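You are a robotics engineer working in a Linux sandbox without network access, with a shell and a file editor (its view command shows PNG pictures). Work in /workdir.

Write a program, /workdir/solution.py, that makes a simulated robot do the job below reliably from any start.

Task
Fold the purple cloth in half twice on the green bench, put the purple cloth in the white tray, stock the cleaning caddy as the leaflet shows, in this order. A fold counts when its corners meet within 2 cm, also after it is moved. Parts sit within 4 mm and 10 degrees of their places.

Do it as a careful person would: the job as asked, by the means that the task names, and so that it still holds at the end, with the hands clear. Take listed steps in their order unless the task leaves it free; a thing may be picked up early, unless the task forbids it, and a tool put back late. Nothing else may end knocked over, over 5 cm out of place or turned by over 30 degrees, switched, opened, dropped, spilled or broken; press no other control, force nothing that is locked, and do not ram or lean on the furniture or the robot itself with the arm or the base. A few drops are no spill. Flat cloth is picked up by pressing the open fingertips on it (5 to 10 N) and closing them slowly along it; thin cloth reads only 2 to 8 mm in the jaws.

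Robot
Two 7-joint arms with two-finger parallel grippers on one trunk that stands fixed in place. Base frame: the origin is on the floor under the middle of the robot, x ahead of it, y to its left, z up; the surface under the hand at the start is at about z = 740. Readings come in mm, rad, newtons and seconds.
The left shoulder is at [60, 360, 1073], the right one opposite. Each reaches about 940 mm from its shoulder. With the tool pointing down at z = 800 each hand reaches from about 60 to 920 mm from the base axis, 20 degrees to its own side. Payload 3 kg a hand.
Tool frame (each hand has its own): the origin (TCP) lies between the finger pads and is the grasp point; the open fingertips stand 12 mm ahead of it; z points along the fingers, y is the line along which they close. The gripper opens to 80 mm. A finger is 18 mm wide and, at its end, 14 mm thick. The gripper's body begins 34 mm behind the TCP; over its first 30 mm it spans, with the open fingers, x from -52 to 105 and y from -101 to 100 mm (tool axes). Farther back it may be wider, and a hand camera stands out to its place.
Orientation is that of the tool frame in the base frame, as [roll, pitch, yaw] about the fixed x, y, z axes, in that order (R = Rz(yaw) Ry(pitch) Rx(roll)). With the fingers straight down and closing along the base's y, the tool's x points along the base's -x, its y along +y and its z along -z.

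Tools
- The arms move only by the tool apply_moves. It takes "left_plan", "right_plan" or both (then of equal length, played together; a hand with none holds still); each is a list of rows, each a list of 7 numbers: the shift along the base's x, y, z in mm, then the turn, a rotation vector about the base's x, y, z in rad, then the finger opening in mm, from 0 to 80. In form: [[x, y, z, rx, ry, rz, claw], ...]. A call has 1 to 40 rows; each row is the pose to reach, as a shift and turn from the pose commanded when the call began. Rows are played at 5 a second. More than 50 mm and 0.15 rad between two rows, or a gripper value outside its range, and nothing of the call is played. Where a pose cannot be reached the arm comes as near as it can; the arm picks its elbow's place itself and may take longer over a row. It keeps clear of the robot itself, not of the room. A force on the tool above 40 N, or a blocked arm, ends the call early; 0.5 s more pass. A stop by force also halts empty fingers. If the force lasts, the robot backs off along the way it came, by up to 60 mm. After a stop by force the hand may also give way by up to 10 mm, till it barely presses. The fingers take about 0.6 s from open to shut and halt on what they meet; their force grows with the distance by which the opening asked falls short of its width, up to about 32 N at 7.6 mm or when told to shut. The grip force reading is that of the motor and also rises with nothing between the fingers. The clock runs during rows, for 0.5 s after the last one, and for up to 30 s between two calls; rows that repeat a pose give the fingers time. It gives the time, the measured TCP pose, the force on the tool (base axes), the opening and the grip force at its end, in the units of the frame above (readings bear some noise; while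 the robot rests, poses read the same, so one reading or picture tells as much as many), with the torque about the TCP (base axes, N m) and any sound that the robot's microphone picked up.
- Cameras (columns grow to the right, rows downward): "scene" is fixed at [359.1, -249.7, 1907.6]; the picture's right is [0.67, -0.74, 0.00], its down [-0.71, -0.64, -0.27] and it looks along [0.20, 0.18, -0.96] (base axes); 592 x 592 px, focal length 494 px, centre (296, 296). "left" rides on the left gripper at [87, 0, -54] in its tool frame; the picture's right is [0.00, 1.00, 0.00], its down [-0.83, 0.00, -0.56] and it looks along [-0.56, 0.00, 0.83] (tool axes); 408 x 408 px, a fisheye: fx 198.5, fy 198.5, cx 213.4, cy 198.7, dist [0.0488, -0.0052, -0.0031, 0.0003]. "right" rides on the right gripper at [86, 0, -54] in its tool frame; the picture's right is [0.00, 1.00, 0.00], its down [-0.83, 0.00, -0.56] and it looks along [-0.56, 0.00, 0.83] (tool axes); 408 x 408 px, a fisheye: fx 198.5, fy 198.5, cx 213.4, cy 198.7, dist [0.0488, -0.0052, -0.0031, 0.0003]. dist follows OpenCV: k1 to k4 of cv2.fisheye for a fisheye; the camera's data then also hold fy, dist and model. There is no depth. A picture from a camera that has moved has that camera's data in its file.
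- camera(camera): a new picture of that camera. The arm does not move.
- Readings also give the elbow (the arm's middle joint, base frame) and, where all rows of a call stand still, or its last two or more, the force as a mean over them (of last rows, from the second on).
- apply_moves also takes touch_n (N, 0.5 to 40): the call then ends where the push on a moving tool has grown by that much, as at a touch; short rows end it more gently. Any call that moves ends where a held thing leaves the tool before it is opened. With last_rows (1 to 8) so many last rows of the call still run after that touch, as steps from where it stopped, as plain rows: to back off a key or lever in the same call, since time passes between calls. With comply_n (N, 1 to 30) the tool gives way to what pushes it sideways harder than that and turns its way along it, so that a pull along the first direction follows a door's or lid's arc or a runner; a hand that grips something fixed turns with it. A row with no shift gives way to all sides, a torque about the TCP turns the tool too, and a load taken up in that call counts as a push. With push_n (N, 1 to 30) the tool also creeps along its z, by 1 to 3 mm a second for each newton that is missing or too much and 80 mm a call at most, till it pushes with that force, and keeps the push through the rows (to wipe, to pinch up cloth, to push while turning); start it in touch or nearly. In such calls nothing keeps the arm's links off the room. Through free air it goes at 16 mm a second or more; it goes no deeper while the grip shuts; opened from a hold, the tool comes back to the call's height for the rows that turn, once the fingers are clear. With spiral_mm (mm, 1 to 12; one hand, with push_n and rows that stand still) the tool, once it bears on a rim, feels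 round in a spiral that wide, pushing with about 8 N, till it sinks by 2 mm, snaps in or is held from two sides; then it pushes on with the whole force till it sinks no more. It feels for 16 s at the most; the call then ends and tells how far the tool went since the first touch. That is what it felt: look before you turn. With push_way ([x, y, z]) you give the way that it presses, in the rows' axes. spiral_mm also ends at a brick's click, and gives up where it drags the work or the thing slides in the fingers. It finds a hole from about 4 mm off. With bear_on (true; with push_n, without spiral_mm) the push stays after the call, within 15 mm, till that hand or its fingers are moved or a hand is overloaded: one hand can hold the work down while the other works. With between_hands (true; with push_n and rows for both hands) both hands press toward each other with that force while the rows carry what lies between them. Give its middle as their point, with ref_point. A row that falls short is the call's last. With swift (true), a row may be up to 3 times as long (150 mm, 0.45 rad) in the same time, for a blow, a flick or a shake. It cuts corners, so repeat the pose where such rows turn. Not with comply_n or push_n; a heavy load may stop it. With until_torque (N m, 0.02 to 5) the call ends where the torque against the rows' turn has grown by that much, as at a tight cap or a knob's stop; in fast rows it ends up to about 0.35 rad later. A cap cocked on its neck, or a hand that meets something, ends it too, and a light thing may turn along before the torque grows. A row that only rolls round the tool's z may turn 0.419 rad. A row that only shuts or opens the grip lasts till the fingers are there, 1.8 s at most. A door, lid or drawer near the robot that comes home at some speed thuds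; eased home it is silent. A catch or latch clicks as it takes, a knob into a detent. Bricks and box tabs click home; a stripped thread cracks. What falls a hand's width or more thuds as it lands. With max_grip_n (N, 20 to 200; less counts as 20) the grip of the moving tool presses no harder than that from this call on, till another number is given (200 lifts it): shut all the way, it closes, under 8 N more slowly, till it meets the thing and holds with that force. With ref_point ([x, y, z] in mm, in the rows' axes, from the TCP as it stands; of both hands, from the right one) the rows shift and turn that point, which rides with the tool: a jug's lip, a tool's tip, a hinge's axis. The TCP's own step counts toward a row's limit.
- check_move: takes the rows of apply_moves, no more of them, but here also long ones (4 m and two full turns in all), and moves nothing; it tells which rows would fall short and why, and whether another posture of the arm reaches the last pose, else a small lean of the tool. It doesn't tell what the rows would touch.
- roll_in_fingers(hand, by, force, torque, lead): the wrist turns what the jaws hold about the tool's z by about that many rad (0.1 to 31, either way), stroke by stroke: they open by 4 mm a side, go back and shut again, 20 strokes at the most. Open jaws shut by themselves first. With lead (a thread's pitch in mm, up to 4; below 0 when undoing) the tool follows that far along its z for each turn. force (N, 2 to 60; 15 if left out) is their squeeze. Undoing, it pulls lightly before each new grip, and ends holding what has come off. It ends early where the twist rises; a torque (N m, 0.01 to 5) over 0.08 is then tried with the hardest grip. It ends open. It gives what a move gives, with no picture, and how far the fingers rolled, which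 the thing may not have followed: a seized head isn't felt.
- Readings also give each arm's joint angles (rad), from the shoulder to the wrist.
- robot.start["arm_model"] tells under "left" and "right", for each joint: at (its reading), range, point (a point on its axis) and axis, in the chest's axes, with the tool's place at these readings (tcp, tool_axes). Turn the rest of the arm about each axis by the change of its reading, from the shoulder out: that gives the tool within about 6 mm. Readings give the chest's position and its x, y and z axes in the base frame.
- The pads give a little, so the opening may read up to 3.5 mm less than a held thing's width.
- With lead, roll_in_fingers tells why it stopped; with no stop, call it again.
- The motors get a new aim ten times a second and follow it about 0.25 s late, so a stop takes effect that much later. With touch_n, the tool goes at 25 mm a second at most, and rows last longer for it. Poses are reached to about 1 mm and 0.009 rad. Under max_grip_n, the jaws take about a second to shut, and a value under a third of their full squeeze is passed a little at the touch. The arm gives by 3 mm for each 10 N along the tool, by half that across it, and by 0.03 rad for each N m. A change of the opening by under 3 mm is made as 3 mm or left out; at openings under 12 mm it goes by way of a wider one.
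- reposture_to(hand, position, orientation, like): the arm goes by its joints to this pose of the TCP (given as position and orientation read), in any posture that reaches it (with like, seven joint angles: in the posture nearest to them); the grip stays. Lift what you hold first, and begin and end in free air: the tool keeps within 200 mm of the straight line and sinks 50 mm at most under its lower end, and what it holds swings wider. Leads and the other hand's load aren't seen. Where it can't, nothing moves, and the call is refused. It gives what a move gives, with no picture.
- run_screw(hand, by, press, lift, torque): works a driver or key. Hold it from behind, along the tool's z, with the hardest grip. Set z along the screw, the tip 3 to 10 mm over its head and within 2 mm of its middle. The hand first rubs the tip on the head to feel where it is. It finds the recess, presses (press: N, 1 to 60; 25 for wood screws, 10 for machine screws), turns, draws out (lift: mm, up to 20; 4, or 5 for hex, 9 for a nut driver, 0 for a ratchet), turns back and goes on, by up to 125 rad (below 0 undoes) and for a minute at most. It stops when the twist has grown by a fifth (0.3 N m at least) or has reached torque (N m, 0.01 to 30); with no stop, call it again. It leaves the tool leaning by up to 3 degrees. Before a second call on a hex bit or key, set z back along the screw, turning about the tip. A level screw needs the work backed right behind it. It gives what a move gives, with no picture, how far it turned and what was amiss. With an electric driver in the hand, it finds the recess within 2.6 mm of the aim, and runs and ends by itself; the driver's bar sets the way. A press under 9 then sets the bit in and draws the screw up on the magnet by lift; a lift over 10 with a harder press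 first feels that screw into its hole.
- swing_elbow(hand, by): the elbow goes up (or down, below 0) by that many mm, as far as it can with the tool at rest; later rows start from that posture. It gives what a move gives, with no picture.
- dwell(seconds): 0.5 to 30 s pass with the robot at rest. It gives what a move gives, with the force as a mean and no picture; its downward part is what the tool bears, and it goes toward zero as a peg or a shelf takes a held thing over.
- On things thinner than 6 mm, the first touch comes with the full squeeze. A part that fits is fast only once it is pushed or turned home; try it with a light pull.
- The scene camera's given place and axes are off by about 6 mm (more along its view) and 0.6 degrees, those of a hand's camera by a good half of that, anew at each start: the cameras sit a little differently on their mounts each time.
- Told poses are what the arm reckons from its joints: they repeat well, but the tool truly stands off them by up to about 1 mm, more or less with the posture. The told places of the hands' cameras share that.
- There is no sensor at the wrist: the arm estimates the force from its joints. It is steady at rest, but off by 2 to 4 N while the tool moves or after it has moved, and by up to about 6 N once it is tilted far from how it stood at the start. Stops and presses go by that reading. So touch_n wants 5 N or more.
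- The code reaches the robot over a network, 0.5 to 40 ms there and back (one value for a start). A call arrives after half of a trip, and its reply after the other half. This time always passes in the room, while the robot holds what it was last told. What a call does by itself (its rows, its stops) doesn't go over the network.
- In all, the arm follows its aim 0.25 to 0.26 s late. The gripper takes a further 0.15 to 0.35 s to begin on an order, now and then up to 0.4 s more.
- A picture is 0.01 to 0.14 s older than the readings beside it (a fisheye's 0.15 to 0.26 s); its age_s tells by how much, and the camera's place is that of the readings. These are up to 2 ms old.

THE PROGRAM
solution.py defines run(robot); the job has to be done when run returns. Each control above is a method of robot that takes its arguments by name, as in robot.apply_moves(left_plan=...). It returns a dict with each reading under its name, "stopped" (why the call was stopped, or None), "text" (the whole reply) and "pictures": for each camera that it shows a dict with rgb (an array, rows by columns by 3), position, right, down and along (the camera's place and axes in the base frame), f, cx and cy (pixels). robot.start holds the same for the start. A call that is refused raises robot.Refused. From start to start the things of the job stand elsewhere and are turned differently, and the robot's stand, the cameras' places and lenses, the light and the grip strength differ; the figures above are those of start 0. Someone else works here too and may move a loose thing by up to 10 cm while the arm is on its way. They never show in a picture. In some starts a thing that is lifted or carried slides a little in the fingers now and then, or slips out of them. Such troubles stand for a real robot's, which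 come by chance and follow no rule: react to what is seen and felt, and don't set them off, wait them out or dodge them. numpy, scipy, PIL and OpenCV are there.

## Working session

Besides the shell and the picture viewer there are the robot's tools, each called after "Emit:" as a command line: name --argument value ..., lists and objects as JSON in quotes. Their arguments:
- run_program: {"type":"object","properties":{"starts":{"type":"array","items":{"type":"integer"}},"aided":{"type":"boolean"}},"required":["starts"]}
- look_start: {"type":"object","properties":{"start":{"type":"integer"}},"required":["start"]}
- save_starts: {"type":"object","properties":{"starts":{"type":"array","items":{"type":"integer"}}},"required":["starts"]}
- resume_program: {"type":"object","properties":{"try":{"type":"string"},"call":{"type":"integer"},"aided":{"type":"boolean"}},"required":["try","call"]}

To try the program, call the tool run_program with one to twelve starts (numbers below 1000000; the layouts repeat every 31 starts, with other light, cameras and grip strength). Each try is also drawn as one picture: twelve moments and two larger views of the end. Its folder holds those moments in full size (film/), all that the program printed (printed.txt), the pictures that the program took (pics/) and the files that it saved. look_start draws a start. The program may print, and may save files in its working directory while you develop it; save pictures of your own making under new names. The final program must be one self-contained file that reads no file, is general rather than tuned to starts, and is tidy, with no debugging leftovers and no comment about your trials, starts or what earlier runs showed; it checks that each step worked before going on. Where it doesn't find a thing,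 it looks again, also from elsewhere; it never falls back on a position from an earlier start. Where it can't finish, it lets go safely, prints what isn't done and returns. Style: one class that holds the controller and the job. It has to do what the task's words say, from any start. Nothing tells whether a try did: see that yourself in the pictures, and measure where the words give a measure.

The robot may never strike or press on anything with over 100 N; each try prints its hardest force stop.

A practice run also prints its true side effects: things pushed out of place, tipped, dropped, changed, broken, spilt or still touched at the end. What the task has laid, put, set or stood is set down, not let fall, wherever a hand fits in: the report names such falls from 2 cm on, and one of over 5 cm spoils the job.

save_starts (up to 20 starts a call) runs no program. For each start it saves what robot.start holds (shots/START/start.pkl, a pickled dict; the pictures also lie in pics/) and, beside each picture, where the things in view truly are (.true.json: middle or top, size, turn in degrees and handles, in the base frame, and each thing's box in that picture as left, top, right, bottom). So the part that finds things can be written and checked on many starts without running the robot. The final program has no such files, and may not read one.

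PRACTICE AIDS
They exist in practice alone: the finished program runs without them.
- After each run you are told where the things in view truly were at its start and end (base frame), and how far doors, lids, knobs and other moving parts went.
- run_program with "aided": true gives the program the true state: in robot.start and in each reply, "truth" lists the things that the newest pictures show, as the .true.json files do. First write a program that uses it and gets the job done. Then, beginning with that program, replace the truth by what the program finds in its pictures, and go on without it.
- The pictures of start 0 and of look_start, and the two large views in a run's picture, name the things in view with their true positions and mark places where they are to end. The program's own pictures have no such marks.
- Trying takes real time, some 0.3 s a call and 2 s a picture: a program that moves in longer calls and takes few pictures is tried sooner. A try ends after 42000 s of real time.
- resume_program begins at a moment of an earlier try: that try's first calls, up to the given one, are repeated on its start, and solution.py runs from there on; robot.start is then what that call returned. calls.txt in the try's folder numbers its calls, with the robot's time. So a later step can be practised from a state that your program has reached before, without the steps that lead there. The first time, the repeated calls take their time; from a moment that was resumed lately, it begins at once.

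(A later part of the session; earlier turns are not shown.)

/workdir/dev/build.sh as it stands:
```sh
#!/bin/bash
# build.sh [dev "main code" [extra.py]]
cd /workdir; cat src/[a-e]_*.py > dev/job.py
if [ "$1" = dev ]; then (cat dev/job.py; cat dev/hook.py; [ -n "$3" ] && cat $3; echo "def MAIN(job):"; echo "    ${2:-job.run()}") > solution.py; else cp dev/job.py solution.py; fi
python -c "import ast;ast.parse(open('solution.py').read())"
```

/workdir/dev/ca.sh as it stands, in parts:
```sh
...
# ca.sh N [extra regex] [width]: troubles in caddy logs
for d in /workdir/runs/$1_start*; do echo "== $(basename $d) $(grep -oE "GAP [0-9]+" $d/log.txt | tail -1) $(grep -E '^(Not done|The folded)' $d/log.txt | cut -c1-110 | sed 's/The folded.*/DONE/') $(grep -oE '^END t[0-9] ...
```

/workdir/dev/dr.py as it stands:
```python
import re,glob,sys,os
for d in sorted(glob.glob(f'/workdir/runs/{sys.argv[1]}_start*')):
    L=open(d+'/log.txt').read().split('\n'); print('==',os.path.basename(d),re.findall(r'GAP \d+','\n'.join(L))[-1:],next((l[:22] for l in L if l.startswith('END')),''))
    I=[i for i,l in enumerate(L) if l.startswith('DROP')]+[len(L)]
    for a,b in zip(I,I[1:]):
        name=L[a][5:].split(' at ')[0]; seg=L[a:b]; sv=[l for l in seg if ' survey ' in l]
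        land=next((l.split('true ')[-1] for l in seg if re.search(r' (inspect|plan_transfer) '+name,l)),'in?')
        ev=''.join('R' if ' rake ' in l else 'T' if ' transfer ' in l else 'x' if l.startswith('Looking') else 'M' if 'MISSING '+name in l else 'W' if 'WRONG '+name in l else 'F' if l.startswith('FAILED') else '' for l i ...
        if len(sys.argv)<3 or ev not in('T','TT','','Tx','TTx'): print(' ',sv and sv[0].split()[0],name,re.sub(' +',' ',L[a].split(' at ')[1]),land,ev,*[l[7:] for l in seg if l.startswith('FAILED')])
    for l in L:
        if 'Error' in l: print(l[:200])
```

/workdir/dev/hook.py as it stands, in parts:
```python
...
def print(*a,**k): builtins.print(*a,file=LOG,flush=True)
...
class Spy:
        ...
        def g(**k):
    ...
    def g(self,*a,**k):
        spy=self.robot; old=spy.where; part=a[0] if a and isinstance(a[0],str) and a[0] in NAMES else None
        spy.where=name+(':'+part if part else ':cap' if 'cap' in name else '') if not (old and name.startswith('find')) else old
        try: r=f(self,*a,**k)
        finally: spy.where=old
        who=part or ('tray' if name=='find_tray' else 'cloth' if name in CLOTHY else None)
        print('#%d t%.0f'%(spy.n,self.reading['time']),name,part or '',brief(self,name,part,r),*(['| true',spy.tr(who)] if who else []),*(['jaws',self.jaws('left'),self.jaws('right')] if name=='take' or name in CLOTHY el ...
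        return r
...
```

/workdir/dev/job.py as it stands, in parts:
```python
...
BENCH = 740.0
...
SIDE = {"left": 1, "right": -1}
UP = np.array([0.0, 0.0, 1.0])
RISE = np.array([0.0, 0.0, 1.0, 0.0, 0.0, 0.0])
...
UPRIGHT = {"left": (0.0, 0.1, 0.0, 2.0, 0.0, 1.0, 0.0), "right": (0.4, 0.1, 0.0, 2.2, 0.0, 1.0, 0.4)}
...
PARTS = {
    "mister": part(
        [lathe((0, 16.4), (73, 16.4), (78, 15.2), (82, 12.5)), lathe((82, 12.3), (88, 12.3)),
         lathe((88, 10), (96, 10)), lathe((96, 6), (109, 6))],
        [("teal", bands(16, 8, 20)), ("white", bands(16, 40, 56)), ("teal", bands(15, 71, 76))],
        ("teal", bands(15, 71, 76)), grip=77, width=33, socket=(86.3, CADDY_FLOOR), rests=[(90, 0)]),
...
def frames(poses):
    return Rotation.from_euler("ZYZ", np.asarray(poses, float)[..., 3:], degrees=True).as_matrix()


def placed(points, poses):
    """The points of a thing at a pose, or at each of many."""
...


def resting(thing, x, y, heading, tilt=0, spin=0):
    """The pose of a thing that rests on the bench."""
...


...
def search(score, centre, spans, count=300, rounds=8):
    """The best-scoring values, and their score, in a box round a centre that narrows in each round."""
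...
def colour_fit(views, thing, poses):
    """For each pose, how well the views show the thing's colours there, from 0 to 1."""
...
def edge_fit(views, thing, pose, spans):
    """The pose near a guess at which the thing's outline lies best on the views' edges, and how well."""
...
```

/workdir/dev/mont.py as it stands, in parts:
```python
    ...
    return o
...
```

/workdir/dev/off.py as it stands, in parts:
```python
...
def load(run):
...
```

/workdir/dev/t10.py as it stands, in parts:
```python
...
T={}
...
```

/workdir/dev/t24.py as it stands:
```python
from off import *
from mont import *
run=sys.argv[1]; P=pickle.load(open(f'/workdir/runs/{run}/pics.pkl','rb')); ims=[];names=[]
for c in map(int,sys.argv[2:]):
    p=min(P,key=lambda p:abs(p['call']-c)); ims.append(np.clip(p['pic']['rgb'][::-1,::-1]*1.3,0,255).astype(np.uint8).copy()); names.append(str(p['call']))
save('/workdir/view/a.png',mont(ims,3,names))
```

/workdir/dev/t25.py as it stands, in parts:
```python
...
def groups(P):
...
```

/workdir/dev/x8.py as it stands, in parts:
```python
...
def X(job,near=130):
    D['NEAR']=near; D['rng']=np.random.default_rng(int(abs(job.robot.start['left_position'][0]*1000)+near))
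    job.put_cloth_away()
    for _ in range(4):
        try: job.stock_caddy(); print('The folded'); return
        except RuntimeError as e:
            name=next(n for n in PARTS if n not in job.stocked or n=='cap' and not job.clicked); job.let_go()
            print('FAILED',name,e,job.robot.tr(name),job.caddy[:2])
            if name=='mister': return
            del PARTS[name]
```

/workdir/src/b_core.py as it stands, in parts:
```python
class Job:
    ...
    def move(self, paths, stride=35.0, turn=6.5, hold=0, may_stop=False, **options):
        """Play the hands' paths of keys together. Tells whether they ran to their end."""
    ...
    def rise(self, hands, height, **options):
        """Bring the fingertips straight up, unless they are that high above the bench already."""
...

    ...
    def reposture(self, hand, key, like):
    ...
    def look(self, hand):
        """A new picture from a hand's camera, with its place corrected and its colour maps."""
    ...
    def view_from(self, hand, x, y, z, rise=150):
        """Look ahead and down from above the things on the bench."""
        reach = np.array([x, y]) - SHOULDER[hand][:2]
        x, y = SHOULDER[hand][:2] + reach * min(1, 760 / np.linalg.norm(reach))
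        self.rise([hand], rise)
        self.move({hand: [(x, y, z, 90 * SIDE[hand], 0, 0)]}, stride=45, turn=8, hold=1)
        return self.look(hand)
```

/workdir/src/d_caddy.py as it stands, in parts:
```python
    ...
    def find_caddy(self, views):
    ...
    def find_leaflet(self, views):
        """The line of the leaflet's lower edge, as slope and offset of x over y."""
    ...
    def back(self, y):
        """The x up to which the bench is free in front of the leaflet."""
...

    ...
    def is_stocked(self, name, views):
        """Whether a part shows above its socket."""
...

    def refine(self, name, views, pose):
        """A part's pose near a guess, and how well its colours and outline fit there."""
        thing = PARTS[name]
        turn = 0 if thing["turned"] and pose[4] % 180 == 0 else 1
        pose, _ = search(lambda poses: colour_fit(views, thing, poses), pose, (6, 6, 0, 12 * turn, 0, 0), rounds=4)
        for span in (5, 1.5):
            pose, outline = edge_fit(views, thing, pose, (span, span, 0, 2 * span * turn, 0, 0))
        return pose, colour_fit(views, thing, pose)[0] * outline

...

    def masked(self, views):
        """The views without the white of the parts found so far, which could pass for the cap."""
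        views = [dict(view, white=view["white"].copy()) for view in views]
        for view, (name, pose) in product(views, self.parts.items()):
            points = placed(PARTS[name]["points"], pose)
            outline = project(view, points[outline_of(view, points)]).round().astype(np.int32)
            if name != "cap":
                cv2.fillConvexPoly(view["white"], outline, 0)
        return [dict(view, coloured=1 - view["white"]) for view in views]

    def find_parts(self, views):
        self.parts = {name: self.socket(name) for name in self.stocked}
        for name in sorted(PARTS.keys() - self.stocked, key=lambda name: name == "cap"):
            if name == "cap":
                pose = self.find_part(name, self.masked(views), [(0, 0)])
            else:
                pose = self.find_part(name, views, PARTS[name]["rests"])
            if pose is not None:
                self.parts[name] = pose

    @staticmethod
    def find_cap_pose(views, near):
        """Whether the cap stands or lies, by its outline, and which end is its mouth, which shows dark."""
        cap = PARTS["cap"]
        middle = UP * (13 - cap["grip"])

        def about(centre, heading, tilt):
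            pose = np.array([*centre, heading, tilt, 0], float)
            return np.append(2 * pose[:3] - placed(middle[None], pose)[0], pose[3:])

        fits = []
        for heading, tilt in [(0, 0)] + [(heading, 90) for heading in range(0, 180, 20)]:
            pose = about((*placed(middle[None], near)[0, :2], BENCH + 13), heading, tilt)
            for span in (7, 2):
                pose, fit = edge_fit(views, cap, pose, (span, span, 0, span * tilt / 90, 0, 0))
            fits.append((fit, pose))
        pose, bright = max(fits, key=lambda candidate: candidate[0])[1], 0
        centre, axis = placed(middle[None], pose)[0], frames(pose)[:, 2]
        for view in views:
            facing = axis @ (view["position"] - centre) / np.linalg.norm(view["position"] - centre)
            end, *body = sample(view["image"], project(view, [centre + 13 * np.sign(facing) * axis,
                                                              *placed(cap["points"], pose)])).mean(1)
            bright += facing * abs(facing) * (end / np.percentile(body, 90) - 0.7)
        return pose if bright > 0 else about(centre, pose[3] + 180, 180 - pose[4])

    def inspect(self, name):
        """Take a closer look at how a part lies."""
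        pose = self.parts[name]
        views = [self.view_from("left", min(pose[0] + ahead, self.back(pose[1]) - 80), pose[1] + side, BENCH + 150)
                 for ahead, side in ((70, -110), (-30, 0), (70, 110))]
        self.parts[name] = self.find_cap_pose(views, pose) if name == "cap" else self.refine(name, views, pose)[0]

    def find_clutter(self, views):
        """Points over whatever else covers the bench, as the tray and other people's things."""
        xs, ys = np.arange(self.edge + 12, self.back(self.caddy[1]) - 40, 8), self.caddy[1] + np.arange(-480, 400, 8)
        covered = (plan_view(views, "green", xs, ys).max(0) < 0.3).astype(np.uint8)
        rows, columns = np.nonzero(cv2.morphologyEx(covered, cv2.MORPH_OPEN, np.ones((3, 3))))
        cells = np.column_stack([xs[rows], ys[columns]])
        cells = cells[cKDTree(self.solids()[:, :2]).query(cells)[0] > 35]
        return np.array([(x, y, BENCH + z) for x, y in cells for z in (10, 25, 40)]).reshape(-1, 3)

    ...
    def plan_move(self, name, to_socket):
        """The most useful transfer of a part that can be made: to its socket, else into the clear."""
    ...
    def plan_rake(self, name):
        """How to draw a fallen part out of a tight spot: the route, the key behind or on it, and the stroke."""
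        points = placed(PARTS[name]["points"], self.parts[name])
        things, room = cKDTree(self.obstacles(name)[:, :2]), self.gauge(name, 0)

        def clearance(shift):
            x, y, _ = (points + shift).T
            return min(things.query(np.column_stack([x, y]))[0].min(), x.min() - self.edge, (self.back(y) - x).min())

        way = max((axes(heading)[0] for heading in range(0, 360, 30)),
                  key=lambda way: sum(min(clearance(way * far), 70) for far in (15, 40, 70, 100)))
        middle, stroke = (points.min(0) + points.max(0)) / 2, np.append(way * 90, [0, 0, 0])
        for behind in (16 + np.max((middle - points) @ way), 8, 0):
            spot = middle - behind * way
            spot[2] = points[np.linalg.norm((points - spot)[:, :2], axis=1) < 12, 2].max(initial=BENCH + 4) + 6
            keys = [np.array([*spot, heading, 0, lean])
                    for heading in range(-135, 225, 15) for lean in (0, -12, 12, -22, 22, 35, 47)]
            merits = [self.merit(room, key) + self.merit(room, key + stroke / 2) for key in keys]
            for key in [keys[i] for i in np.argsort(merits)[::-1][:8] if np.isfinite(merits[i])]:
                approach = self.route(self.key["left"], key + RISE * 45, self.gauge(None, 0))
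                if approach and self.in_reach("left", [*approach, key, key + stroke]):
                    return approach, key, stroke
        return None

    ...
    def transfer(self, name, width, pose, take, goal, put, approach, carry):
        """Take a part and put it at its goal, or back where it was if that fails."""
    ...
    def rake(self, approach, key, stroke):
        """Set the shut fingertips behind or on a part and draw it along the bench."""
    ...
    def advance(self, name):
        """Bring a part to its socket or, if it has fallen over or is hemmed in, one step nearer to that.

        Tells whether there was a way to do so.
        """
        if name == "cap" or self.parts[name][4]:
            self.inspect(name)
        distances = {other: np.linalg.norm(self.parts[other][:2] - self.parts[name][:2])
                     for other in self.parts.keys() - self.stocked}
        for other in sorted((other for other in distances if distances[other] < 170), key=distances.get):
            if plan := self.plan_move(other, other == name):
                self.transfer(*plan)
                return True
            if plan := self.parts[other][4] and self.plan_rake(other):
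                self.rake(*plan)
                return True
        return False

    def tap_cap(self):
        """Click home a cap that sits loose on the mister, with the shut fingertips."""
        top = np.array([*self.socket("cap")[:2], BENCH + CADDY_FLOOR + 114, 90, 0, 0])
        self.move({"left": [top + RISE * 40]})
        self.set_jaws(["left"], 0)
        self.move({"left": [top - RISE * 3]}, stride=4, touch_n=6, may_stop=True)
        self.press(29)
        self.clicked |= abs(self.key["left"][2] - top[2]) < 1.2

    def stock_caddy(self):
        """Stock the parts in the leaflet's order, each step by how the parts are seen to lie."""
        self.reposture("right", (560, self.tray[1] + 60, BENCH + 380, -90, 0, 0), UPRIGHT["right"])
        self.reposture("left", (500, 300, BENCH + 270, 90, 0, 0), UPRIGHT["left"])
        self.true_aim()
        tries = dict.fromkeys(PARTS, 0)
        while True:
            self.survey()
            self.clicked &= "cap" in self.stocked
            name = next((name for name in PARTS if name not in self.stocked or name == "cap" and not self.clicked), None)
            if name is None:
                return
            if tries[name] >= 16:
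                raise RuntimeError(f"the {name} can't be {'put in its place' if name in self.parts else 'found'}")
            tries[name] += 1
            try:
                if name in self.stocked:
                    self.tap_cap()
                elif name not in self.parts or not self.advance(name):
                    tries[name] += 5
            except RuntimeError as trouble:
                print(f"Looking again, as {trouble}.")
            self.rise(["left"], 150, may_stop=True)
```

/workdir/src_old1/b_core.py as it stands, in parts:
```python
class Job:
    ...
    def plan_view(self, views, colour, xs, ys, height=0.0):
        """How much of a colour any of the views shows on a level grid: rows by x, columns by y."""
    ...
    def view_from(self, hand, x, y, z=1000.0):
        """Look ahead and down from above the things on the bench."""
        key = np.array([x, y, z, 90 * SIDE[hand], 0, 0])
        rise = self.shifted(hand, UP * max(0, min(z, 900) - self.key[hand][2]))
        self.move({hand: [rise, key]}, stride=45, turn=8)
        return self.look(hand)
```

```bash
cd /workdir && f(){ awk -v a="$2" '$0~a{f=1} f' runs/069_start$1/log.txt | grep -vE "^END|survey" | sed -E 's/ +/ /g; s/stopped in row [0-9]+ \(left hand\): //; s/ 0\. 0\. 0\. *\]/]/' | cut -c1-${4:-175} | head -$3; }; f 3 '^DROP' 16; echo; f 30 '^DROP' 22 | grep -v "inspect\|transfer"; echo; f 29 '^DROP' 60 | grep -E "plan_rake|Look|check" | head -12
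```

```text
DROP mister at [ 22. 76.6 900. ]
Looking again, as dropped.
#153 t284 inspect mister None | true ([659, 418, 757], -107.0, 90)
#153 t284 plan_transfer mister None | true ([659, 418, 757], -107.0, 90)
#154 t284 plan_transfer mister take [ 687.3 410.5 747.2 -107.2 0. 35. ] put [611.6 107.8 747.2 90. 0. 35. ] carry z [840, 840, 840, 840, 840] | true ([659, 418, 757], -107.0, 
 #161 t298 ['TOUCH'] ('l', [679.3, 411.2, 765.7], [-0.5, 0.4, 3.1], 52.6)
Looking again, as a move ended early: the force on the tool changed by as much as was asked; the commanded pose now lies on the row's line, as far along as the tool got.
 #164 t304 ['left hand out of reach, approached as far as the arm can: row 8 (row 8: joint 5, 6 at its end (1 is at the shoulder); short by 3.0'] ('l', [649.0, 374.1, 908.2], 
FAILED mister a move ended early: a pose was out of reach ([659, 421, 756], -107.0, 90) [547.3 337.8]

DROP mister at [ 38. 59.1 880. ]
Looking again, as dropped.
#155 t282 plan_rake mister [[664.1 363.9 750. -75. 0. 35. ] [ 0. 90. 0.]] | true ([664, 396, 757], -90.0, 90)
 #159 t296 ['TOUCH'] ('l', [657.6, 362.5, 755.2], [0.6, -0.1, 1.3], 0.0)
 MOVED #160 rake teal mister [664. 395. 756.] -> [661. 483. 756.] 90
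 MOVED #160 rake blue swab tube [700. 448. 781.] -> [702. 506. 781.] 0
#160 t300 rake None
 #163 t306 ['left hand out of reach, approached as far as the arm can: row 6 (row 6: joint 5, 6 at its end (1 is at the shoulder); short by 9.0'] ('l', [638.9, 417.6, 905.6], 
FAILED mister a move ended early: a pose was out of reach ([661, 485, 757], -87.0, 90) [547.1 337.3]

Looking again, as dropped.
#155 t287 plan_rake mister [[684.8 264.2 778.8 15. 0. 0. ] [-45. -77.9 0.]] | true ([681, 259, 757], -85.0, 90)
#179 t331 plan_rake mister [[632.5 169.2 778.8 45. 0. 0. ] [45. 77.9 0.]] | true ([636, 178, 756], -175.0, 90)
#203 t372 plan_rake mister [[674.5 241.5 778.8 15. 0. 0. ] [-45. -77.9 0.]] | true ([671, 237, 756], -174.0, 90)
#227 t415 plan_rake mister [[631.8 170.9 778.8 165. 0. 0. ] [45. 77.9 0.]] | true ([636, 180, 756], -177.0, 90)
#251 t457 plan_rake mister [[682.3 258.8 778.8 -45. 0. 0. ] [-45. -77.9 0.]] | true ([678, 253, 756], -177.0, 90)
#275 t504 plan_rake mister [[ 606.5 128.1 750. -120. 0. 22. ] [45. 77.9 0.]] | true ([636, 180, 757], -88.0, 90)
#299 t555 plan_rake mister [[606.6 278.1 750. 90. 0. 0. ] [ 77.9 -45. 0.]] | true ([668, 239, 756], 160.0, 90)
```

```bash
cd /workdir && f(){ awk -v a="$2" '$0~a{f=1} f' runs/069_start$1/log.txt | grep -vE "^END" | sed -E 's/caddy err [^|]*//; s/ +/ /g; s/stopped in row [0-9]+ \(left hand\): //; s/ 0\. 0\. 0\. *\]/]/; s/carry z [^|]*//; s/err \[[^]]*\]//' | grep -E "$5" | cut -c1-${4:-175} | head -$3; }; f 1 '^DROP cap' 13 150 "survey|take \[|Look|TOUCH"; echo; f 11 '^DROP cap' 14 150 "take \[|Look|transfer cap None .*"  | grep -v "plan_transfer cap None"; echo; f 2 '^DROP cap' 7 150 "plan_rake|Look|40 N"
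```

```text
Looking again, as dropped.
#273 t480 survey | WRONG cap [0. 0. 0.]  true ([624, 360, 753], -80.0, 90)
#280 t493 plan_transfer cap take [637.4 361.6 742. 97.9 0. 0. ] put [616. 156.9 742. -30. 0. 0. ] | true ([624, 360, 753], -80.0, 90)
 #294 t517 ['TOUCH'] ('l', [616.7, 157.0, 753.8], [0.5, -0.9, 0.3], 24.3)
#308 t535 survey | WRONG cap [0. 0. 0.]  true ([623, 168, 753], 150.0, 90)
#315 t548 plan_transfer cap take [627.7 177.4 745.4 -29.6 0. -22. ] put [540.2 164.1 761.4 -30. 0. 45. ] | true ([623, 168, 753], 150.0, 90)
 #326 t570 ['TOUCH'] ('l', [535.8, 156.5, 770.4], [0.3, 1.1, 0.3], 24.0)
#340 t588 survey | WRONG cap [0. 0. 0.]  true ([535, 155, 757], 136.0, 156)
#347 t600 plan_transfer cap take [520.9 146.3 747.2 90. 0. 35. ] put [542.4 157.1 746.8 90. 0. -32. ] | true ([535, 155, 757], 136.0, 156)
 #361 t622 ['TOUCH'] ('l', [535.7, 157.1, 757.7], [0.4, 0.6, 1.5], 25.2)
#375 t637 survey | WRONG cap [0. 0. 0.]  true ([527, 152, 753], 92.0, 90)
#382 t649 plan_transfer cap take [533.3 151.9 747.2 91. 0. 35. ] put [542.4 157. 759.8 90. 0. -32. ] | true ([527, 152, 753], 92.0, 90)
 #395 t669 ['TOUCH'] ('l', [535.3, 157.1, 770.8], [-2.9, 2.6, 8.2], 24.6)

Looking again, as dropped.
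#310 t541 plan_transfer cap take [617.4 172.2 742. 67.2 0. 0. ] put [617. 58. 742. -30. 0. 0.] | true ([605, 177, 753], 66.0, 90)
#327 t569 transfer cap None | true ([627, 68, 753], -31.0, 90)
#345 t594 plan_transfer cap take [630.7 75.8 745.4 -29.9 0. -22. ] put [541.2 66.2 761.4 -30. 0. 45. ] | true ([627, 68, 753], -31.0, 90)
#362 t621 transfer cap None | true ([528, 46, 753], -31.0, 0)
#380 t647 plan_transfer cap take [527.4 45.8 755. 90. 0. 0. ] put [546.2 375. 851. 90. 0. 0. ] | true ([528, 46, 753], -31.0, 0)
Looking again, as the cap isn't where it was.
#403 t676 plan_transfer cap take [593.1 23.3 755. 90. 0. 0. ] put [545.7 375.6 851. 90. 0. 0. ] | true ([594, 22, 753], -29.0, 0)
#426 t709 transfer cap None | true ([548, 375, 850], -29.0, 0)
#462 t756 plan_transfer blower take [792.8 362.5 760.4 83. 0. -12. ] put [615.8 56.3 760.4 -30. 0. -12. ] | true ([753, 367, 765], 126.0, 78)
#495 t804 plan_transfer blower take [618.7 67.7 762.3 -29.9 0. 35. ] put [512.8 51.4 828.4 -30. 0. -44. ] | true ([636, 95, 764], 59.0, 78)
Looking again, as a move ended early: the held thing left the tool; the commanded pose is now the measured one.
#528 t850 plan_transfer blower take [506.3 2.7 762.3 -30.5 0. 35. ] put [512.8 51.4 828.4 -30. 0. -44. ] | true ([523, 29, 764], 59.0, 78)

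Looking again, as dropped.
Looking again, as a move ended early: the held thing left the tool; the commanded pose is now the measured one.
#257 t434 plan_rake cap [[592.8 246.5 772. -60. 0. 12. ] [ 45. -77.9 0.]] | true ([596, 241, 753], 72.0, 90)
#281 t482 plan_rake cap [[605.3 232.1 772. -75. 0. 22. ] [ 45. -77.9 0.]] | true ([609, 226, 753], -100.0, 90)
#305 t529 plan_rake cap [[621.4 210.7 772. -45. 0. 0. ] [ -0. -90. 0.]] | true ([621, 211, 753], -94.0, 89)
#329 t572 plan_rake cap [[622.7 197.3 772. -45. 0. 0. ] [ -0. -90. 0.]] | true ([623, 190, 753], -94.0, 90)
#353 t614 plan_rake cap [[624.3 191.7 750. -60. 0. 12. ] [ -0. -90. 0.]] | true ([625, 163, 753], 86.0, 90)
```

```bash
cd /workdir && python - <<'E'
p='src/d_caddy.py'; s=open(p).read()
old=s[s.index("    def refine(self, name, views, pose):"):s.index("    def masked(self, views):")]
new='''    @staticmethod
    def refine(name, views, pose, loose=False):
        """A part's pose near a guess, and how well it fits the views. If loose, its height and tilt are sought too."""
        thing = PARTS[name]
        free = np.array([1, 1, loose, 2 * (not thing["turned"] or pose[4] % 180 != 0), 2 * (loose and pose[4] != 0), 0])
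        pose, _ = search(lambda poses: colour_fit(views, thing, poses), pose, 6 * free, rounds=4)
        for span in (5, 1.5):
            pose, outline = edge_fit(views, thing, pose, span * free)
        return pose, colour_fit(views, thing, pose)[0] * outline

    def match(self, name, views, attitudes, xs, ys, loose=False):
        """The best pose of a part over a grid and its fit, from some tilts, spins and heights over the bench."""
        thing = PARTS[name]
        colour, spots = thing["spots"][0]
        guesses = []
        for tilt, spin, height in attitudes:
            headings = [0] if thing["turned"] and tilt % 180 == 0 else range(0, 360, 15)
            poses = np.array([resting(thing, 0, 0, heading, tilt, spin) + RISE * height for heading in headings])
            anchors = placed(np.median(spots[:, 2]) * UP[None], poses)[:, 0]
            shares = plan_view(views, colour, xs, ys, anchors[0, 2]).mean(0)
            poses[:, :2] -= anchors[:, :2]
            poses = [pose + [xs[i], ys[j], 0, 0, 0, 0] for i, j in np.argwhere(shares > 0.45 * shares.max())
                     for pose in poses]
            if poses:
                fits = colour_fit(views, thing, poses)
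                guesses.append((fits.max(), poses[np.argmax(fits)]))
        found = [self.refine(name, views, pose, loose) for _, pose in sorted(guesses, key=lambda guess: -guess[0])[:4]]
        return max(found, key=lambda candidate: candidate[1], default=(None, 0))

    def find_part(self, name, views):
        """The pose in which a part rests on the bench or is propped on the caddy, or None."""
        x, y = self.caddy[:2]
        rests = [(*rest, 0) for rest in PARTS[name]["rests"][:1 if name == "cap" else None]]
        pose, fit = self.match(name, self.masked(views) if name == "cap" else views, rests,
                               np.arange(self.edge, self.back(y) + 20, 5), y + np.arange(-520, 420, 5))
        if name != "cap" and (fit < 0.1 or np.all(np.abs(pose[:2] - (x, y)) < (95, 175))):
            propped = self.match(name, views, product((0, 25, 50, 70, 90, 110, 130), [0], (3, 18, 34)),
                                 x + np.arange(-110, 110, 5), y + np.arange(-190, 190, 5), loose=True)
            pose, fit = propped if propped[1] > 1.3 * fit else (pose, fit)
        return pose if fit > 0.1 else None

'''
s=s.replace(old,new)
s=s.replace('''            if name == "cap":
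                pose = self.find_part(name, self.masked(views), [(0, 0)])
            else:
                pose = self.find_part(name, views, PARTS[name]["rests"])
            if pose is not None:
                self.parts[name] = pose
''','''            pose = self.find_part(name, views)
            if pose is not None:
                self.parts[name] = pose
''')
old=s[s.index("        middle, stroke = (points.min(0)"):s.index("            spot[2] = points[np.linalg")]
new='''        middle, stroke = (points.min(0) + points.max(0)) / 2, np.append(way * 100, [0, 0, 0])
        axis = frames(self.parts[name])[:, 2]
        for share, behind in product((0, 0.35, -0.35), (16 + np.max((middle - points) @ way), 8, 0)):
            spot = middle + share * np.ptp(points @ axis) * axis - behind * way
'''
s=s.replace(old,new)
s=s.replace("min(clearance(way * far), 70) for far in (15, 40, 70, 100)","min(clearance(way * far), 130) for far in (10, 25, 50, 75, 100)")
old=s[s.index("        for other in sorted((other for other in distances if"):s.index("    def tap_cap(self):")]
new='''        for other in sorted(distances, key=distances.get):
            if plan := distances[other] < 170 and self.plan_move(other, other == name):
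                self.transfer(*plan)
                return True
        if plan := self.parts[name][4] and self.plan_rake(name):
            self.rake(*plan)
        return bool(plan)

'''
s=s.replace(old,new)
s=s.replace("if tries[name] >= 16:","if tries[name] >= 24:").replace("tries[name] += 5","tries[name] += 7")
open(p,'w').write(s)
p='src/b_core.py'; s=open(p).read()
s=s.replace('''        self.move({hand: [(x, y, z, 90 * SIDE[hand], 0, 0)]}, stride=45, turn=8, hold=1)
        return self.look(hand)''','''        key = np.array([x, y, z, 90 * SIDE[hand], 0, 0])
        if not self.move({hand: [key]}, stride=45, turn=8, hold=1, may_stop=True):
            self.rise([hand], 270, may_stop=True)
            self.reposture(hand, key + RISE * (BENCH + 270 - z), UPRIGHT[hand])
            self.move({hand: [key]}, hold=1)
        return self.look(hand)''')
open(p,'w').write(s)
E
bash dev/build.sh; cat > dev/t30.py <<'E'
from off import *
from t25 import groups
NAMES={'mister':'teal mister','cap':'white mister cap','blower':'red dust blower','brush':'yellow lens brush','swab tube':'blue swab tube','squeegee':'orange squeegee'}
for a in sys.argv[1:]:
    run,call,name=a.split(','); call=int(call)
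    j,P,view=load(run); g=min(groups(P),key=lambda g:abs(P[g[-1]]['call']-call)); views=[view(i) for i in g][:5]; T=P[g[-1]]['truth']; t=T[NAMES[name]]
    j.edge=447.; j.caddy=j.find_caddy(views[:2]); j.stocked={n for n in PARTS if j.is_stocked(n,views[:2])}; j.leaflet=j.find_leaflet(views); t0=time.time(); j.find_parts(views); j.clutter=j.find_clutter(views)
    j.key['left']=np.array([700,j.caddy[1],890,90,0,0.]); pose=j.parts.get(name); print(a,len(j.stocked),'true',t['centre'],t['tilt'],'%.0fs'%(time.time()-t0),end=' ')
    if pose is None: print('missing'); continue
    z=PARTS[name]['points'][:,2]; print('err',placed(np.array([[0,0,(z.min()+z.max())/2]]),pose)[0]-t['centre'],pose[3:],'fit %.2f'%j.refine(name,views,pose)[1])
    p=j.plan_move(name,True); r=j.plan_rake(name); print('    ',p and (p[3].round(),p[5].round()),r and (r[1].round(),r[2][:2].round()))
E
cd dev; python t30.py 069_start11,592,blower 069_start11,849,brush "069_start11,945,swab tube" 069_start2,872,squeegee 069_start1,621,brush 069_start1,148,mister "056_start16,330,swab tube" 068_start26,233,blower
```

```text
069_start11,592,blower 2 true [518.0, 57.0, 799.0] 0 5s err [-2.3 -0.5 -0.5] [0. 0. 0.] fit 0.18
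     (array([516.,  57., 825., 142.,   0.,   0.]), array([544., 321., 833., 142.,   0.,   0.])) (array([482.,  76., 750., 165.,   0.,   0.]), array([ 87., -50.]))
069_start11,849,brush 2 true [583.0, 51.0, 793.0] 0 8s err [-1.7  0.6 -1. ] [0. 0. 0.] fit 0.24
     (array([581.,  52., 800.,  30.,   0.,   0.]), array([544., 276., 808.,  30.,   0.,   0.])) (array([568.,  74., 750., 165.,   0.,   0.]), array([ 50., -87.]))
069_start11,945,swab tube 2 true [723.0, 139.0, 781.0] 0 11s err [-3.2  0.8  0. ] [0. 0. 0.] fit 0.60
     (array([720., 140., 794., 120.,   0.,   0.]), array([544., 236., 802., 120.,   0.,   0.])) (array([720., 167., 750., 165.,   0.,   0.]), array([  -0., -100.]))
069_start2,872,squeegee 5 true [536.0, 135.0, 749.0] 99 4s err [-2.3 18.   7.1] [70.3 81.9  0. ] fit 0.21
     None (array([529., 159., 770., 165.,   0.,   0.]), array([ 50., -87.]))
069_start1,621,brush 3 true [565.0, 398.0, 756.0] 88 6s err [-1.4  1.5 -6.9] [189.6  89.    0. ] fit 0.15
     None (array([592., 405., 762.,  15.,   0.,  35.]), array([100.,   0.]))
069_start1,148,mister 0 true [574.0, 589.0, 757.0] 90 7s err [-0.8  0.3 -0.6] [162.6  90.    0. ] fit 0.29
     None (array([582., 588., 779.,   0.,   0.,   0.]), array([-87., -50.]))
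056_start16,330,swab tube 4 true [604.0, 357.0, 752.0] 89 5s err [ 0.2  0.7 -0.6] [76.3 90.   0. ] fit 0.41
     None (array([596., 358., 768., -75.,   0., -22.]), array([100.,   0.]))
068_start26,233,blower 2 true [837.0, 403.0, 765.0] 78 6s err [-2.  -0.8 -0.2] [81.9 79.   0. ] fit 0.41
     None (array([870., 463., 750., 105.,   0., -12.]), array([-50., -87.]))
```

```bash
cd /workdir/dev; grep -E "MISSING" ../runs/069_start11/log.txt | cut -c1-12 | tr '\n' ' '; python t30.py 069_start11,612,blower 069_start11,868,brush "069_start11,965,swab tube" "069_start11,1000,swab tube" 069_start11,1156,blower; python t24.py 069_start11 600 860 957 
```

```text
#592 t950 su #611 t992 su #630 t1032 s #849 t1337 s #868 t1370 s #887 t1404 s #945 t1484 s #964 t1513 s #983 t1543 s #1002 t1572  069_start11,612,blower 2 true [538.0, 233.0, 833.0] 0 9s err [-2.7 -0.5  0.7] [0. 0. 0.] fit 0.32
     (array([535., 232., 860., 142.,   0.,   0.]), array([544., 321., 833., 142.,   0.,   0.])) (array([527., 232., 898., 165.,   0.,   0.]), array([100.,   0.]))
069_start11,868,brush 2 true [602.0, 224.0, 774.0] 58 13s err [-3.2  0.5 -0.5] [126.6  57.6   0. ] fit 0.44
     None (array([595., 230., 798., 165.,   0.,   0.]), array([ 50., -87.]))
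069_start11,965,swab tube 2 true [576.0, 216.0, 772.0] 54 15s err [-4.4  0.8  0.3] [154.4  51.7   0. ] fit 0.18
     None (array([572., 225., 802., 165.,   0.,   0.]), array([  -0., -100.]))
069_start11,1000,swab tube 2 true [576.0, 216.0, 772.0] 54 14s err [-4.4  0.8  0.3] [154.4  51.7   0. ] fit 0.18
     None (array([572., 225., 802., 165.,   0.,   0.]), array([  -0., -100.]))
069_start11,1156,blower 3 true [604.0, 270.0, 764.0] 112 13s err [-3.1  0.5 -2.9] [ 16.4 108.    0. ] fit 0.35
     None (array([592., 263., 793., 165.,   0.,   0.]), array([87., 50.]))
```

View /workdir/view/a.png

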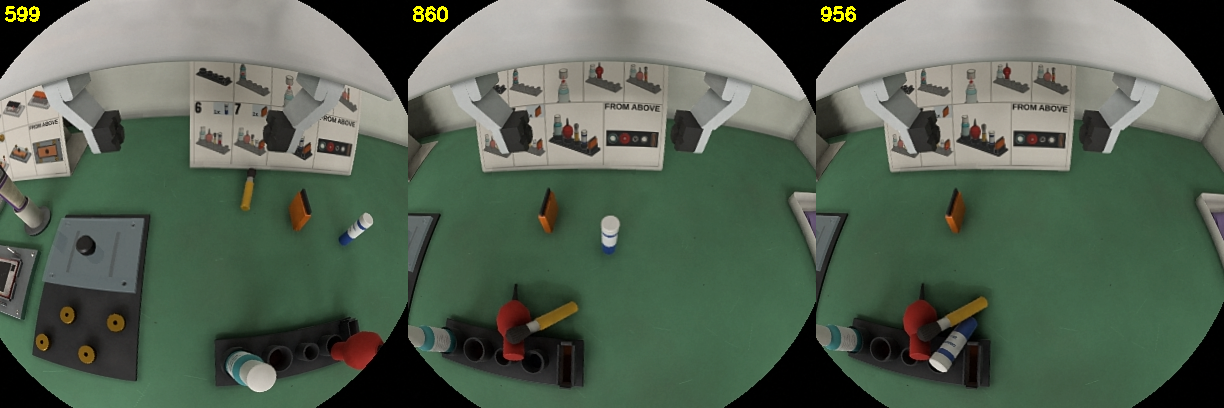

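```bash
cd /workdir && sed -i 's/            del PARTS\[name\]/            return/' dev/x8.py && bash dev/build.sh dev "X(job)" dev/x8.py
```

```text
(no output)
```

Emit:
run_program --starts '[11,29,30,1,3,6]' --aided true

```text
start 11: the program ran to its end; ended at 1033 s after 627 calls; force stops 0; side effects: sc blower on the floor; picture: runs/070_start11/film.png
truly, at the start (base frame, mm): purple cloth middle [682.0, -113.0, 741.0], its own corners [[472.0, 28.0, 741.0], [539.0, -321.0, 741.0], [889.0, -250.0, 741.0], [824.0, 90.0, 741.0]], 100% lying open; green bench top [797.0, 283.0, 740.0], turned -90.0 degrees; tray top [710.0, -454.0, 744.0], turned -90.0 degrees; teal mister middle [857.0, 351.0, 794.0], turned -15.0 degrees; red dust blower middle [684.0, 366.0, 799.0], turned -172.0 degrees; yellow lens brush middle [776.0, 346.0, 792.0], turned -84.0 degrees; blue swab tube middle [723.0, 139.0, 781.0], turned 155.0 degrees; orange squeegee middle [777.0, 239.0, 771.0], turned -95.0 degrees; white mister cap middle [804.0, 181.0, 753.0], turned 14.0 degrees; brass thumb nut middle [547.0, 658.0, 753.0], turned -90.0 degrees; brass thumb nut middle [547.0, 578.0, 753.0], turned -90.0 degrees; brass thumb nut middle [599.0, 618.0, 753.0], turned -90.0 degrees; white tray middle [710.0, -454.0, 755.0], turned -90.0 degrees; brass thumb nut middle [599.0, 538.0, 753.0], turned -90.0 degrees; clamp rest middle [652.0, 598.0, 746.0], turned -90.0 degrees; red frame middle [637.0, 833.0, 756.0], turned 180.0 degrees
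truly, at the end (base frame, mm): purple cloth middle [697.0, -452.0, 748.0], its own corners [[608.0, -377.0, 750.0], [608.0, -372.0, 745.0], [602.0, -379.0, 747.0], [608.0, -373.0, 747.0]], 26% lying open; green bench top [797.0, 283.0, 740.0], turned -90.0 degrees; tray top [710.0, -454.0, 744.0], turned -90.0 degrees; teal mister middle [547.0, 374.0, 802.0], turned 42.0 degrees; red dust blower middle [260.0, 249.0, 25.0], turned -9.0 degrees; yellow lens brush middle [833.0, 310.0, 749.0], turned -121.0 degrees; blue swab tube middle [723.0, 139.0, 781.0], turned 155.0 degrees; orange squeegee middle [777.0, 239.0, 771.0], turned -95.0 degrees; white mister cap middle [547.0, 374.0, 849.0], turned 6.0 degrees; brass thumb nut middle [599.0, 538.0, 753.0], turned -90.0 degrees; brass thumb nut middle [599.0, 618.0, 753.0], turned -90.0 degrees; brass thumb nut middle [547.0, 578.0, 753.0], turned -90.0 degrees; clamp rest middle [652.0, 598.0, 746.0], turned -90.0 degrees; clear press plate middle [707.0, 598.0, 770.0], turned -90.0 degrees; brass thumb nut middle [547.0, 658.0, 753.0], turned -90.0 degrees; purple glue tube middle [772.0, 763.0, 829.0], turned 0.0 degrees

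start 29: the program ran to its end; ended at 1681 s after 986 calls; force stops 2, the hardest at 40 N; side effects: none; picture: runs/070_start29/film.png
truly, at the start (base frame, mm): purple cloth middle [676.0, -104.0, 741.0], its own corners [[485.0, 61.0, 741.0], [509.0, -293.0, 741.0], [865.0, -264.0, 741.0], [841.0, 81.0, 741.0]], 100% lying open; green bench top [797.0, 233.0, 740.0], turned -90.0 degrees; tray top [727.0, -497.0, 744.0], turned -96.0 degrees; teal mister middle [780.0, 172.0, 794.0], turned -4.0 degrees; red dust blower middle [698.0, 312.0, 799.0], turned -141.0 degrees; yellow lens brush middle [730.0, 240.0, 792.0], turned -128.0 degrees; blue swab tube middle [693.0, 193.0, 781.0], turned 106.0 degrees; orange squeegee middle [646.0, 119.0, 771.0], turned -80.0 degrees; white mister cap middle [691.0, 400.0, 753.0], turned 94.0 degrees; cleaning caddy middle [547.0, 238.0, 757.0], turned -90.0 degrees; brass thumb nut middle [599.0, 488.0, 753.0], turned -90.0 degrees; white tray middle [727.0, -497.0, 755.0], turned -96.0 degrees; leaflet middle [982.0, 263.0, 873.0], turned -85.0 degrees; brass thumb nut middle [547.0, 528.0, 753.0], turned -90.0 degrees
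truly, at the end (base frame, mm): purple cloth middle [715.0, -501.0, 748.0], its own corners [[641.0, -409.0, 750.0], [640.0, -405.0, 745.0], [636.0, -410.0, 747.0], [642.0, -407.0, 748.0]], 26% lying open; green bench top [797.0, 233.0, 740.0], turned -90.0 degrees; tray top [727.0, -497.0, 744.0], turned -96.0 degrees; teal mister middle [702.0, 152.0, 756.0], turned 65.0 degrees; red dust blower middle [585.0, -11.0, 799.0], turned -141.0 degrees; yellow lens brush middle [586.0, -153.0, 793.0], turned -128.0 degrees; blue swab tube middle [667.0, -92.0, 781.0], turned 106.0 degrees; orange squeegee middle [746.0, 6.0, 771.0], turned -90.0 degrees; white mister cap middle [587.0, -93.0, 753.0], turned 95.0 degrees; white tray middle [727.0, -497.0, 755.0], turned -96.0 degrees; cleaning caddy middle [547.0, 238.0, 757.0], turned -90.0 degrees

start 30: the program ran to its end; ended at 1633 s after 999 calls; force stops 0; side effects: none; picture: runs/070_start30/film.png
truly, at the start (base frame, mm): purple cloth middle [691.0, -47.0, 741.0], its own corners [[478.0, 89.0, 741.0], [553.0, -258.0, 741.0], [901.0, -179.0, 741.0], [828.0, 159.0, 741.0]], 100% lying open; green bench top [797.0, 333.0, 740.0], turned -90.0 degrees; tray top [597.0, -398.0, 744.0], turned -94.0 degrees; teal mister middle [844.0, 350.0, 794.0], turned -128.0 degrees; red dust blower middle [742.0, 232.0, 799.0], turned 178.0 degrees; yellow lens brush middle [773.0, 387.0, 792.0], turned -111.0 degrees; blue swab tube middle [700.0, 448.0, 781.0], turned 133.0 degrees; orange squeegee middle [711.0, 344.0, 771.0], turned -60.0 degrees; white mister cap middle [812.0, 258.0, 753.0], turned -138.0 degrees; cleaning caddy middle [547.0, 338.0, 757.0], turned -90.0 degrees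; brass thumb nut middle [599.0, 588.0, 753.0], turned -90.0 degrees; brass thumb nut middle [547.0, 628.0, 753.0], turned -90.0 degrees; white tray middle [597.0, -398.0, 755.0], turned -94.0 degrees; brass thumb nut middle [599.0, 668.0, 753.0], turned -90.0 degrees; clamp rest middle [652.0, 648.0, 746.0], turned -90.0 degrees; clear press plate middle [707.0, 648.0, 770.0], turned -90.0 degrees
truly, at the end (base frame, mm): purple cloth middle [586.0, -398.0, 748.0], its own corners [[503.0, -312.0, 750.0], [505.0, -312.0, 745.0], [498.0, -320.0, 747.0], [502.0, -311.0, 747.0]], 25% lying open; green bench top [797.0, 333.0, 740.0], turned -90.0 degrees; tray top [597.0, -398.0, 744.0], turned -94.0 degrees; teal mister middle [640.0, 28.0, 756.0], turned 90.0 degrees; red dust blower middle [742.0, 232.0, 799.0], turned 178.0 degrees; yellow lens brush middle [587.0, -31.0, 793.0], turned -111.0 degrees; blue swab tube middle [587.0, 107.0, 781.0], turned 133.0 degrees; orange squeegee middle [748.0, 86.0, 771.0], turned -45.0 degrees; white mister cap middle [812.0, 258.0, 753.0], turned -138.0 degrees; white tray middle [597.0, -398.0, 755.0], turned -94.0 degrees; cleaning caddy middle [547.0, 338.0, 757.0], turned -90.0 degrees

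start 1: the program ran to its end; ended at 1587 s after 1007 calls; force stops 0; side effects: none; picture: runs/070_start1/film.png
truly, at the start (base frame, mm): purple cloth middle [678.0, -14.0, 741.0], its own corners [[467.0, 126.0, 741.0], [536.0, -223.0, 741.0], [886.0, -149.0, 741.0], [818.0, 190.0, 741.0]], 100% lying open; green bench top [797.0, 383.0, 740.0], turned -90.0 degrees; tray top [763.0, -391.0, 744.0], turned -97.0 degrees; teal mister middle [804.0, 503.0, 794.0], turned -7.0 degrees; red dust blower middle [670.0, 521.0, 799.0], turned -136.0 degrees; yellow lens brush middle [725.0, 378.0, 792.0], turned -126.0 degrees; blue swab tube middle [754.0, 447.0, 781.0], turned 32.0 degrees; orange squeegee middle [731.0, 326.0, 771.0], turned -104.0 degrees; white mister cap middle [639.0, 278.0, 753.0], turned -65.0 degrees; brass thumb nut middle [547.0, 678.0, 753.0], turned -90.0 degrees; brass thumb nut middle [547.0, 758.0, 753.0], turned -90.0 degrees; white tray middle [763.0, -391.0, 755.0], turned -97.0 degrees; brass thumb nut middle [599.0, 718.0, 753.0], turned -90.0 degrees; brass thumb nut middle [599.0, 638.0, 753.0], turned -90.0 degrees
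truly, at the end (base frame, mm): purple cloth middle [751.0, -390.0, 748.0], its own corners [[671.0, -303.0, 750.0], [673.0, -300.0, 745.0], [666.0, -305.0, 747.0], [671.0, -299.0, 748.0]], 26% lying open; green bench top [797.0, 383.0, 740.0], turned -90.0 degrees; tray top [763.0, -391.0, 744.0], turned -97.0 degrees; teal mister middle [553.0, 474.0, 802.0], turned -16.0 degrees; red dust blower middle [553.0, 422.0, 807.0], turned 68.0 degrees; yellow lens brush middle [509.0, 55.0, 793.0], turned -167.0 degrees; blue swab tube middle [806.0, 445.0, 752.0], turned 88.0 degrees; orange squeegee middle [586.0, 156.0, 771.0], turned -90.0 degrees; white mister cap middle [553.0, 474.0, 849.0], turned 18.0 degrees; brass thumb nut middle [599.0, 638.0, 753.0], turned -90.0 degrees; brass thumb nut middle [599.0, 718.0, 753.0], turned -90.0 degrees; brass thumb nut middle [547.0, 678.0, 753.0], turned -90.0 degrees; clamp rest middle [652.0, 698.0, 746.0], turned -90.0 degrees; clear press plate middle [707.0, 698.0, 770.0], turned -90.0 degrees; brass thumb nut middle [547.0, 758.0, 753.0], turned -90.0 degrees; purple glue tube middle [772.0, 863.0, 829.0], turned 0.0 degrees

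start 3: the program ran to its end; ended at 494 s after 220 calls; force stops 0; side effects: sc mister on the floor; picture: runs/070_start3/film.png
truly, at the start (base frame, mm): purple cloth middle [707.0, -37.0, 741.0], its own corners [[501.0, 110.0, 741.0], [558.0, -240.0, 741.0], [910.0, -180.0, 741.0], [855.0, 162.0, 741.0]], 100% lying open; green bench top [797.0, 333.0, 740.0], turned -90.0 degrees; tray top [715.0, -407.0, 744.0], turned -95.0 degrees; teal mister middle [766.0, 326.0, 794.0], turned 3.0 degrees; red dust blower middle [738.0, 485.0, 799.0], turned 119.0 degrees; yellow lens brush middle [784.0, 264.0, 792.0], turned -76.0 degrees; blue swab tube middle [721.0, 352.0, 781.0], turned 5.0 degrees; orange squeegee middle [656.0, 240.0, 771.0], turned -82.0 degrees; white mister cap middle [806.0, 519.0, 753.0], turned 105.0 degrees; cleaning caddy middle [547.0, 338.0, 757.0], turned -90.0 degrees; brass thumb nut middle [599.0, 588.0, 753.0], turned -90.0 degrees; white tray middle [715.0, -407.0, 755.0], turned -95.0 degrees; brass thumb nut middle [547.0, 628.0, 753.0], turned -90.0 degrees
truly, at the end (base frame, mm): purple cloth middle [702.0, -407.0, 747.0], its own corners [[624.0, -316.0, 749.0], [623.0, -318.0, 745.0], [619.0, -322.0, 746.0], [621.0, -317.0, 747.0]], 26% lying open; green bench top [797.0, 333.0, 740.0], turned -90.0 degrees; tray top [715.0, -407.0, 744.0], turned -95.0 degrees; teal mister middle [95.0, 512.0, 17.0], turned 106.0 degrees; red dust blower middle [738.0, 485.0, 799.0], turned 119.0 degrees; yellow lens brush middle [784.0, 264.0, 792.0], turned -76.0 degrees; blue swab tube middle [721.0, 352.0, 781.0], turned 5.0 degrees; orange squeegee middle [656.0, 240.0, 771.0], turned -82.0 degrees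; white mister cap middle [806.0, 519.0, 753.0], turned 105.0 degrees; brass thumb nut middle [599.0, 588.0, 753.0], turned -90.0 degrees; brass thumb nut middle [599.0, 668.0, 753.0], turned -90.0 degrees; brass thumb nut middle [547.0, 628.0, 753.0], turned -90.0 degrees; clamp rest middle [652.0, 648.0, 746.0], turned -90.0 degrees; clear press plate middle [707.0, 648.0, 770.0], turned -90.0 degrees; brass thumb nut middle [547.0, 708.0, 753.0], turned -90.0 degrees; purple glue tube middle [772.0, 813.0, 829.0], turned 0.0 degrees

start 6: the program ran to its end; ended at 2940 s after 2111 calls; force stops 0; side effects: none; picture: runs/070_start6/film.png
truly, at the start (base frame, mm): purple cloth middle [683.0, -42.0, 741.0], its own corners [[471.0, 96.0, 741.0], [543.0, -252.0, 741.0], [892.0, -175.0, 741.0], [822.0, 163.0, 741.0]], 100% lying open; green bench top [797.0, 333.0, 740.0], turned -90.0 degrees; tray top [632.0, -418.0, 744.0], turned -98.0 degrees; teal mister middle [759.0, 406.0, 794.0], turned -27.0 degrees; red dust blower middle [770.0, 322.0, 799.0], turned -155.0 degrees; yellow lens brush middle [653.0, 414.0, 792.0], turned -124.0 degrees; blue swab tube middle [691.0, 282.0, 781.0], turned -85.0 degrees; orange squeegee middle [672.0, 233.0, 771.0], turned -64.0 degrees; white mister cap middle [741.0, 236.0, 753.0], turned -97.0 degrees; brass thumb nut middle [547.0, 708.0, 753.0], turned -90.0 degrees; brass thumb nut middle [547.0, 628.0, 753.0], turned -90.0 degrees; brass thumb nut middle [599.0, 668.0, 753.0], turned -90.0 degrees; brass thumb nut middle [599.0, 588.0, 753.0], turned -90.0 degrees; white tray middle [632.0, -418.0, 755.0], turned -98.0 degrees
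truly, at the end (base frame, mm): purple cloth middle [619.0, -417.0, 750.0], its own corners [[547.0, -325.0, 750.0], [548.0, -325.0, 745.0], [544.0, -325.0, 746.0], [544.0, -323.0, 748.0]], 25% lying open; green bench top [797.0, 333.0, 740.0], turned -90.0 degrees; tray top [632.0, -418.0, 744.0], turned -98.0 degrees; teal mister middle [548.0, 423.0, 802.0], turned 105.0 degrees; red dust blower middle [548.0, 371.0, 807.0], turned 33.0 degrees; yellow lens brush middle [638.0, 118.0, 749.0], turned -59.0 degrees; blue swab tube middle [668.0, -75.0, 781.0], turned -85.0 degrees; orange squeegee middle [588.0, -33.0, 771.0], turned -45.0 degrees; white mister cap middle [548.0, 423.0, 849.0], turned 166.0 degrees; cleaning caddy middle [548.0, 337.0, 757.0], turned -90.0 degrees; leaflet middle [995.0, 351.0, 873.0], turned -92.0 degrees; white tray middle [632.0, -418.0, 755.0], turned -98.0 degrees
```

```bash
cd /workdir && python dev/dr.py 070
```

```text
== 070_start1 ['GAP 9'] END t1587 real 1968 {'
  #146 mister [ 64.3 93.6 900. ] ([607, 478, 794], -7.0, 0) T
  #212 cap [ 55.8 -30.6 860. ] ([630, 389, 753], -91.0, 90) WTWTWTWTT
  #436 blower [ 99.7 37.2 880. ] ([703, 452, 765], -133.0, 78) TTT
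  #566 brush [ 44.9 -9.2 860. ] ([590, 398, 768], -80.0, 67) RRRRRRRRRRRRRRRWTWRRRRTTMMF brush the brush can't be found ([509, 55, 793], -167.0, 0) [550.6 387.7]
== 070_start11 ['GAP 9'] END t1033 real 1423 {'
  #144 mister [ 45.8 84.5 940. ] ([653, 429, 757], 100.0, 90) TTxTT
  #342 cap [ 45.5 14.3 863.2] ([632, 305, 753], -174.0, 180) WTWTTTTxF blower the blower can't be found ([260, 249, 25], -9.0, 78) [546.2 288. ]
== 070_start29 ['GAP 7'] END t1681 real 2180 {'
  #148 mister [ 47.9 14.4 900. ] ([674, 266, 757], -82.0, 90) TTTTTRRRRRRTTTTTTTTTTTTTTTF mister the mister can't be put in its place ([702, 152, 756], 65.0, 90) [547.3 237.5]
== 070_start3 ['GAP 8'] END t494 real 1015 {'m
  #163 mister [ 22.2 76.6 900. ] in? xMMMMF mister the mister can't be found ([95, 512, 17], 106.0, 90) [547.3 337.3]
== 070_start30 ['GAP 11'] END t1633 real 2151 {'
  #150 mister [ 38. 59.2 880. ] ([659, 379, 757], -103.0, 90) TTTTTxTTxTTTxTTTTTTTTTTF mister the mister can't be put in its place ([640, 28, 756], 90.0, 90) [547.1 337.7]
== 070_start6 ['GAP 5'] END t2940 real 3029 {'
  #150 mister [ 80.3 31.1 860. ] ([722, 458, 757], 8.0, 90) xxTTT
  #318 cap [ 78. 11.3 865.3] ([598, 347, 753], 44.0, 90) WTWTWxWRRT
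  #530 blower [ 15.2 17.7 880. ] ([728, 187, 799], -161.0, 0) xxTTTTTTTTTTTTTTxTTTxTTTTTTTTTTTTTTTTTTTTxTTTTTTF brush the brush can't be put in its place ([638, 118, 749], -59.0, 89) [547.8 335.9]
```

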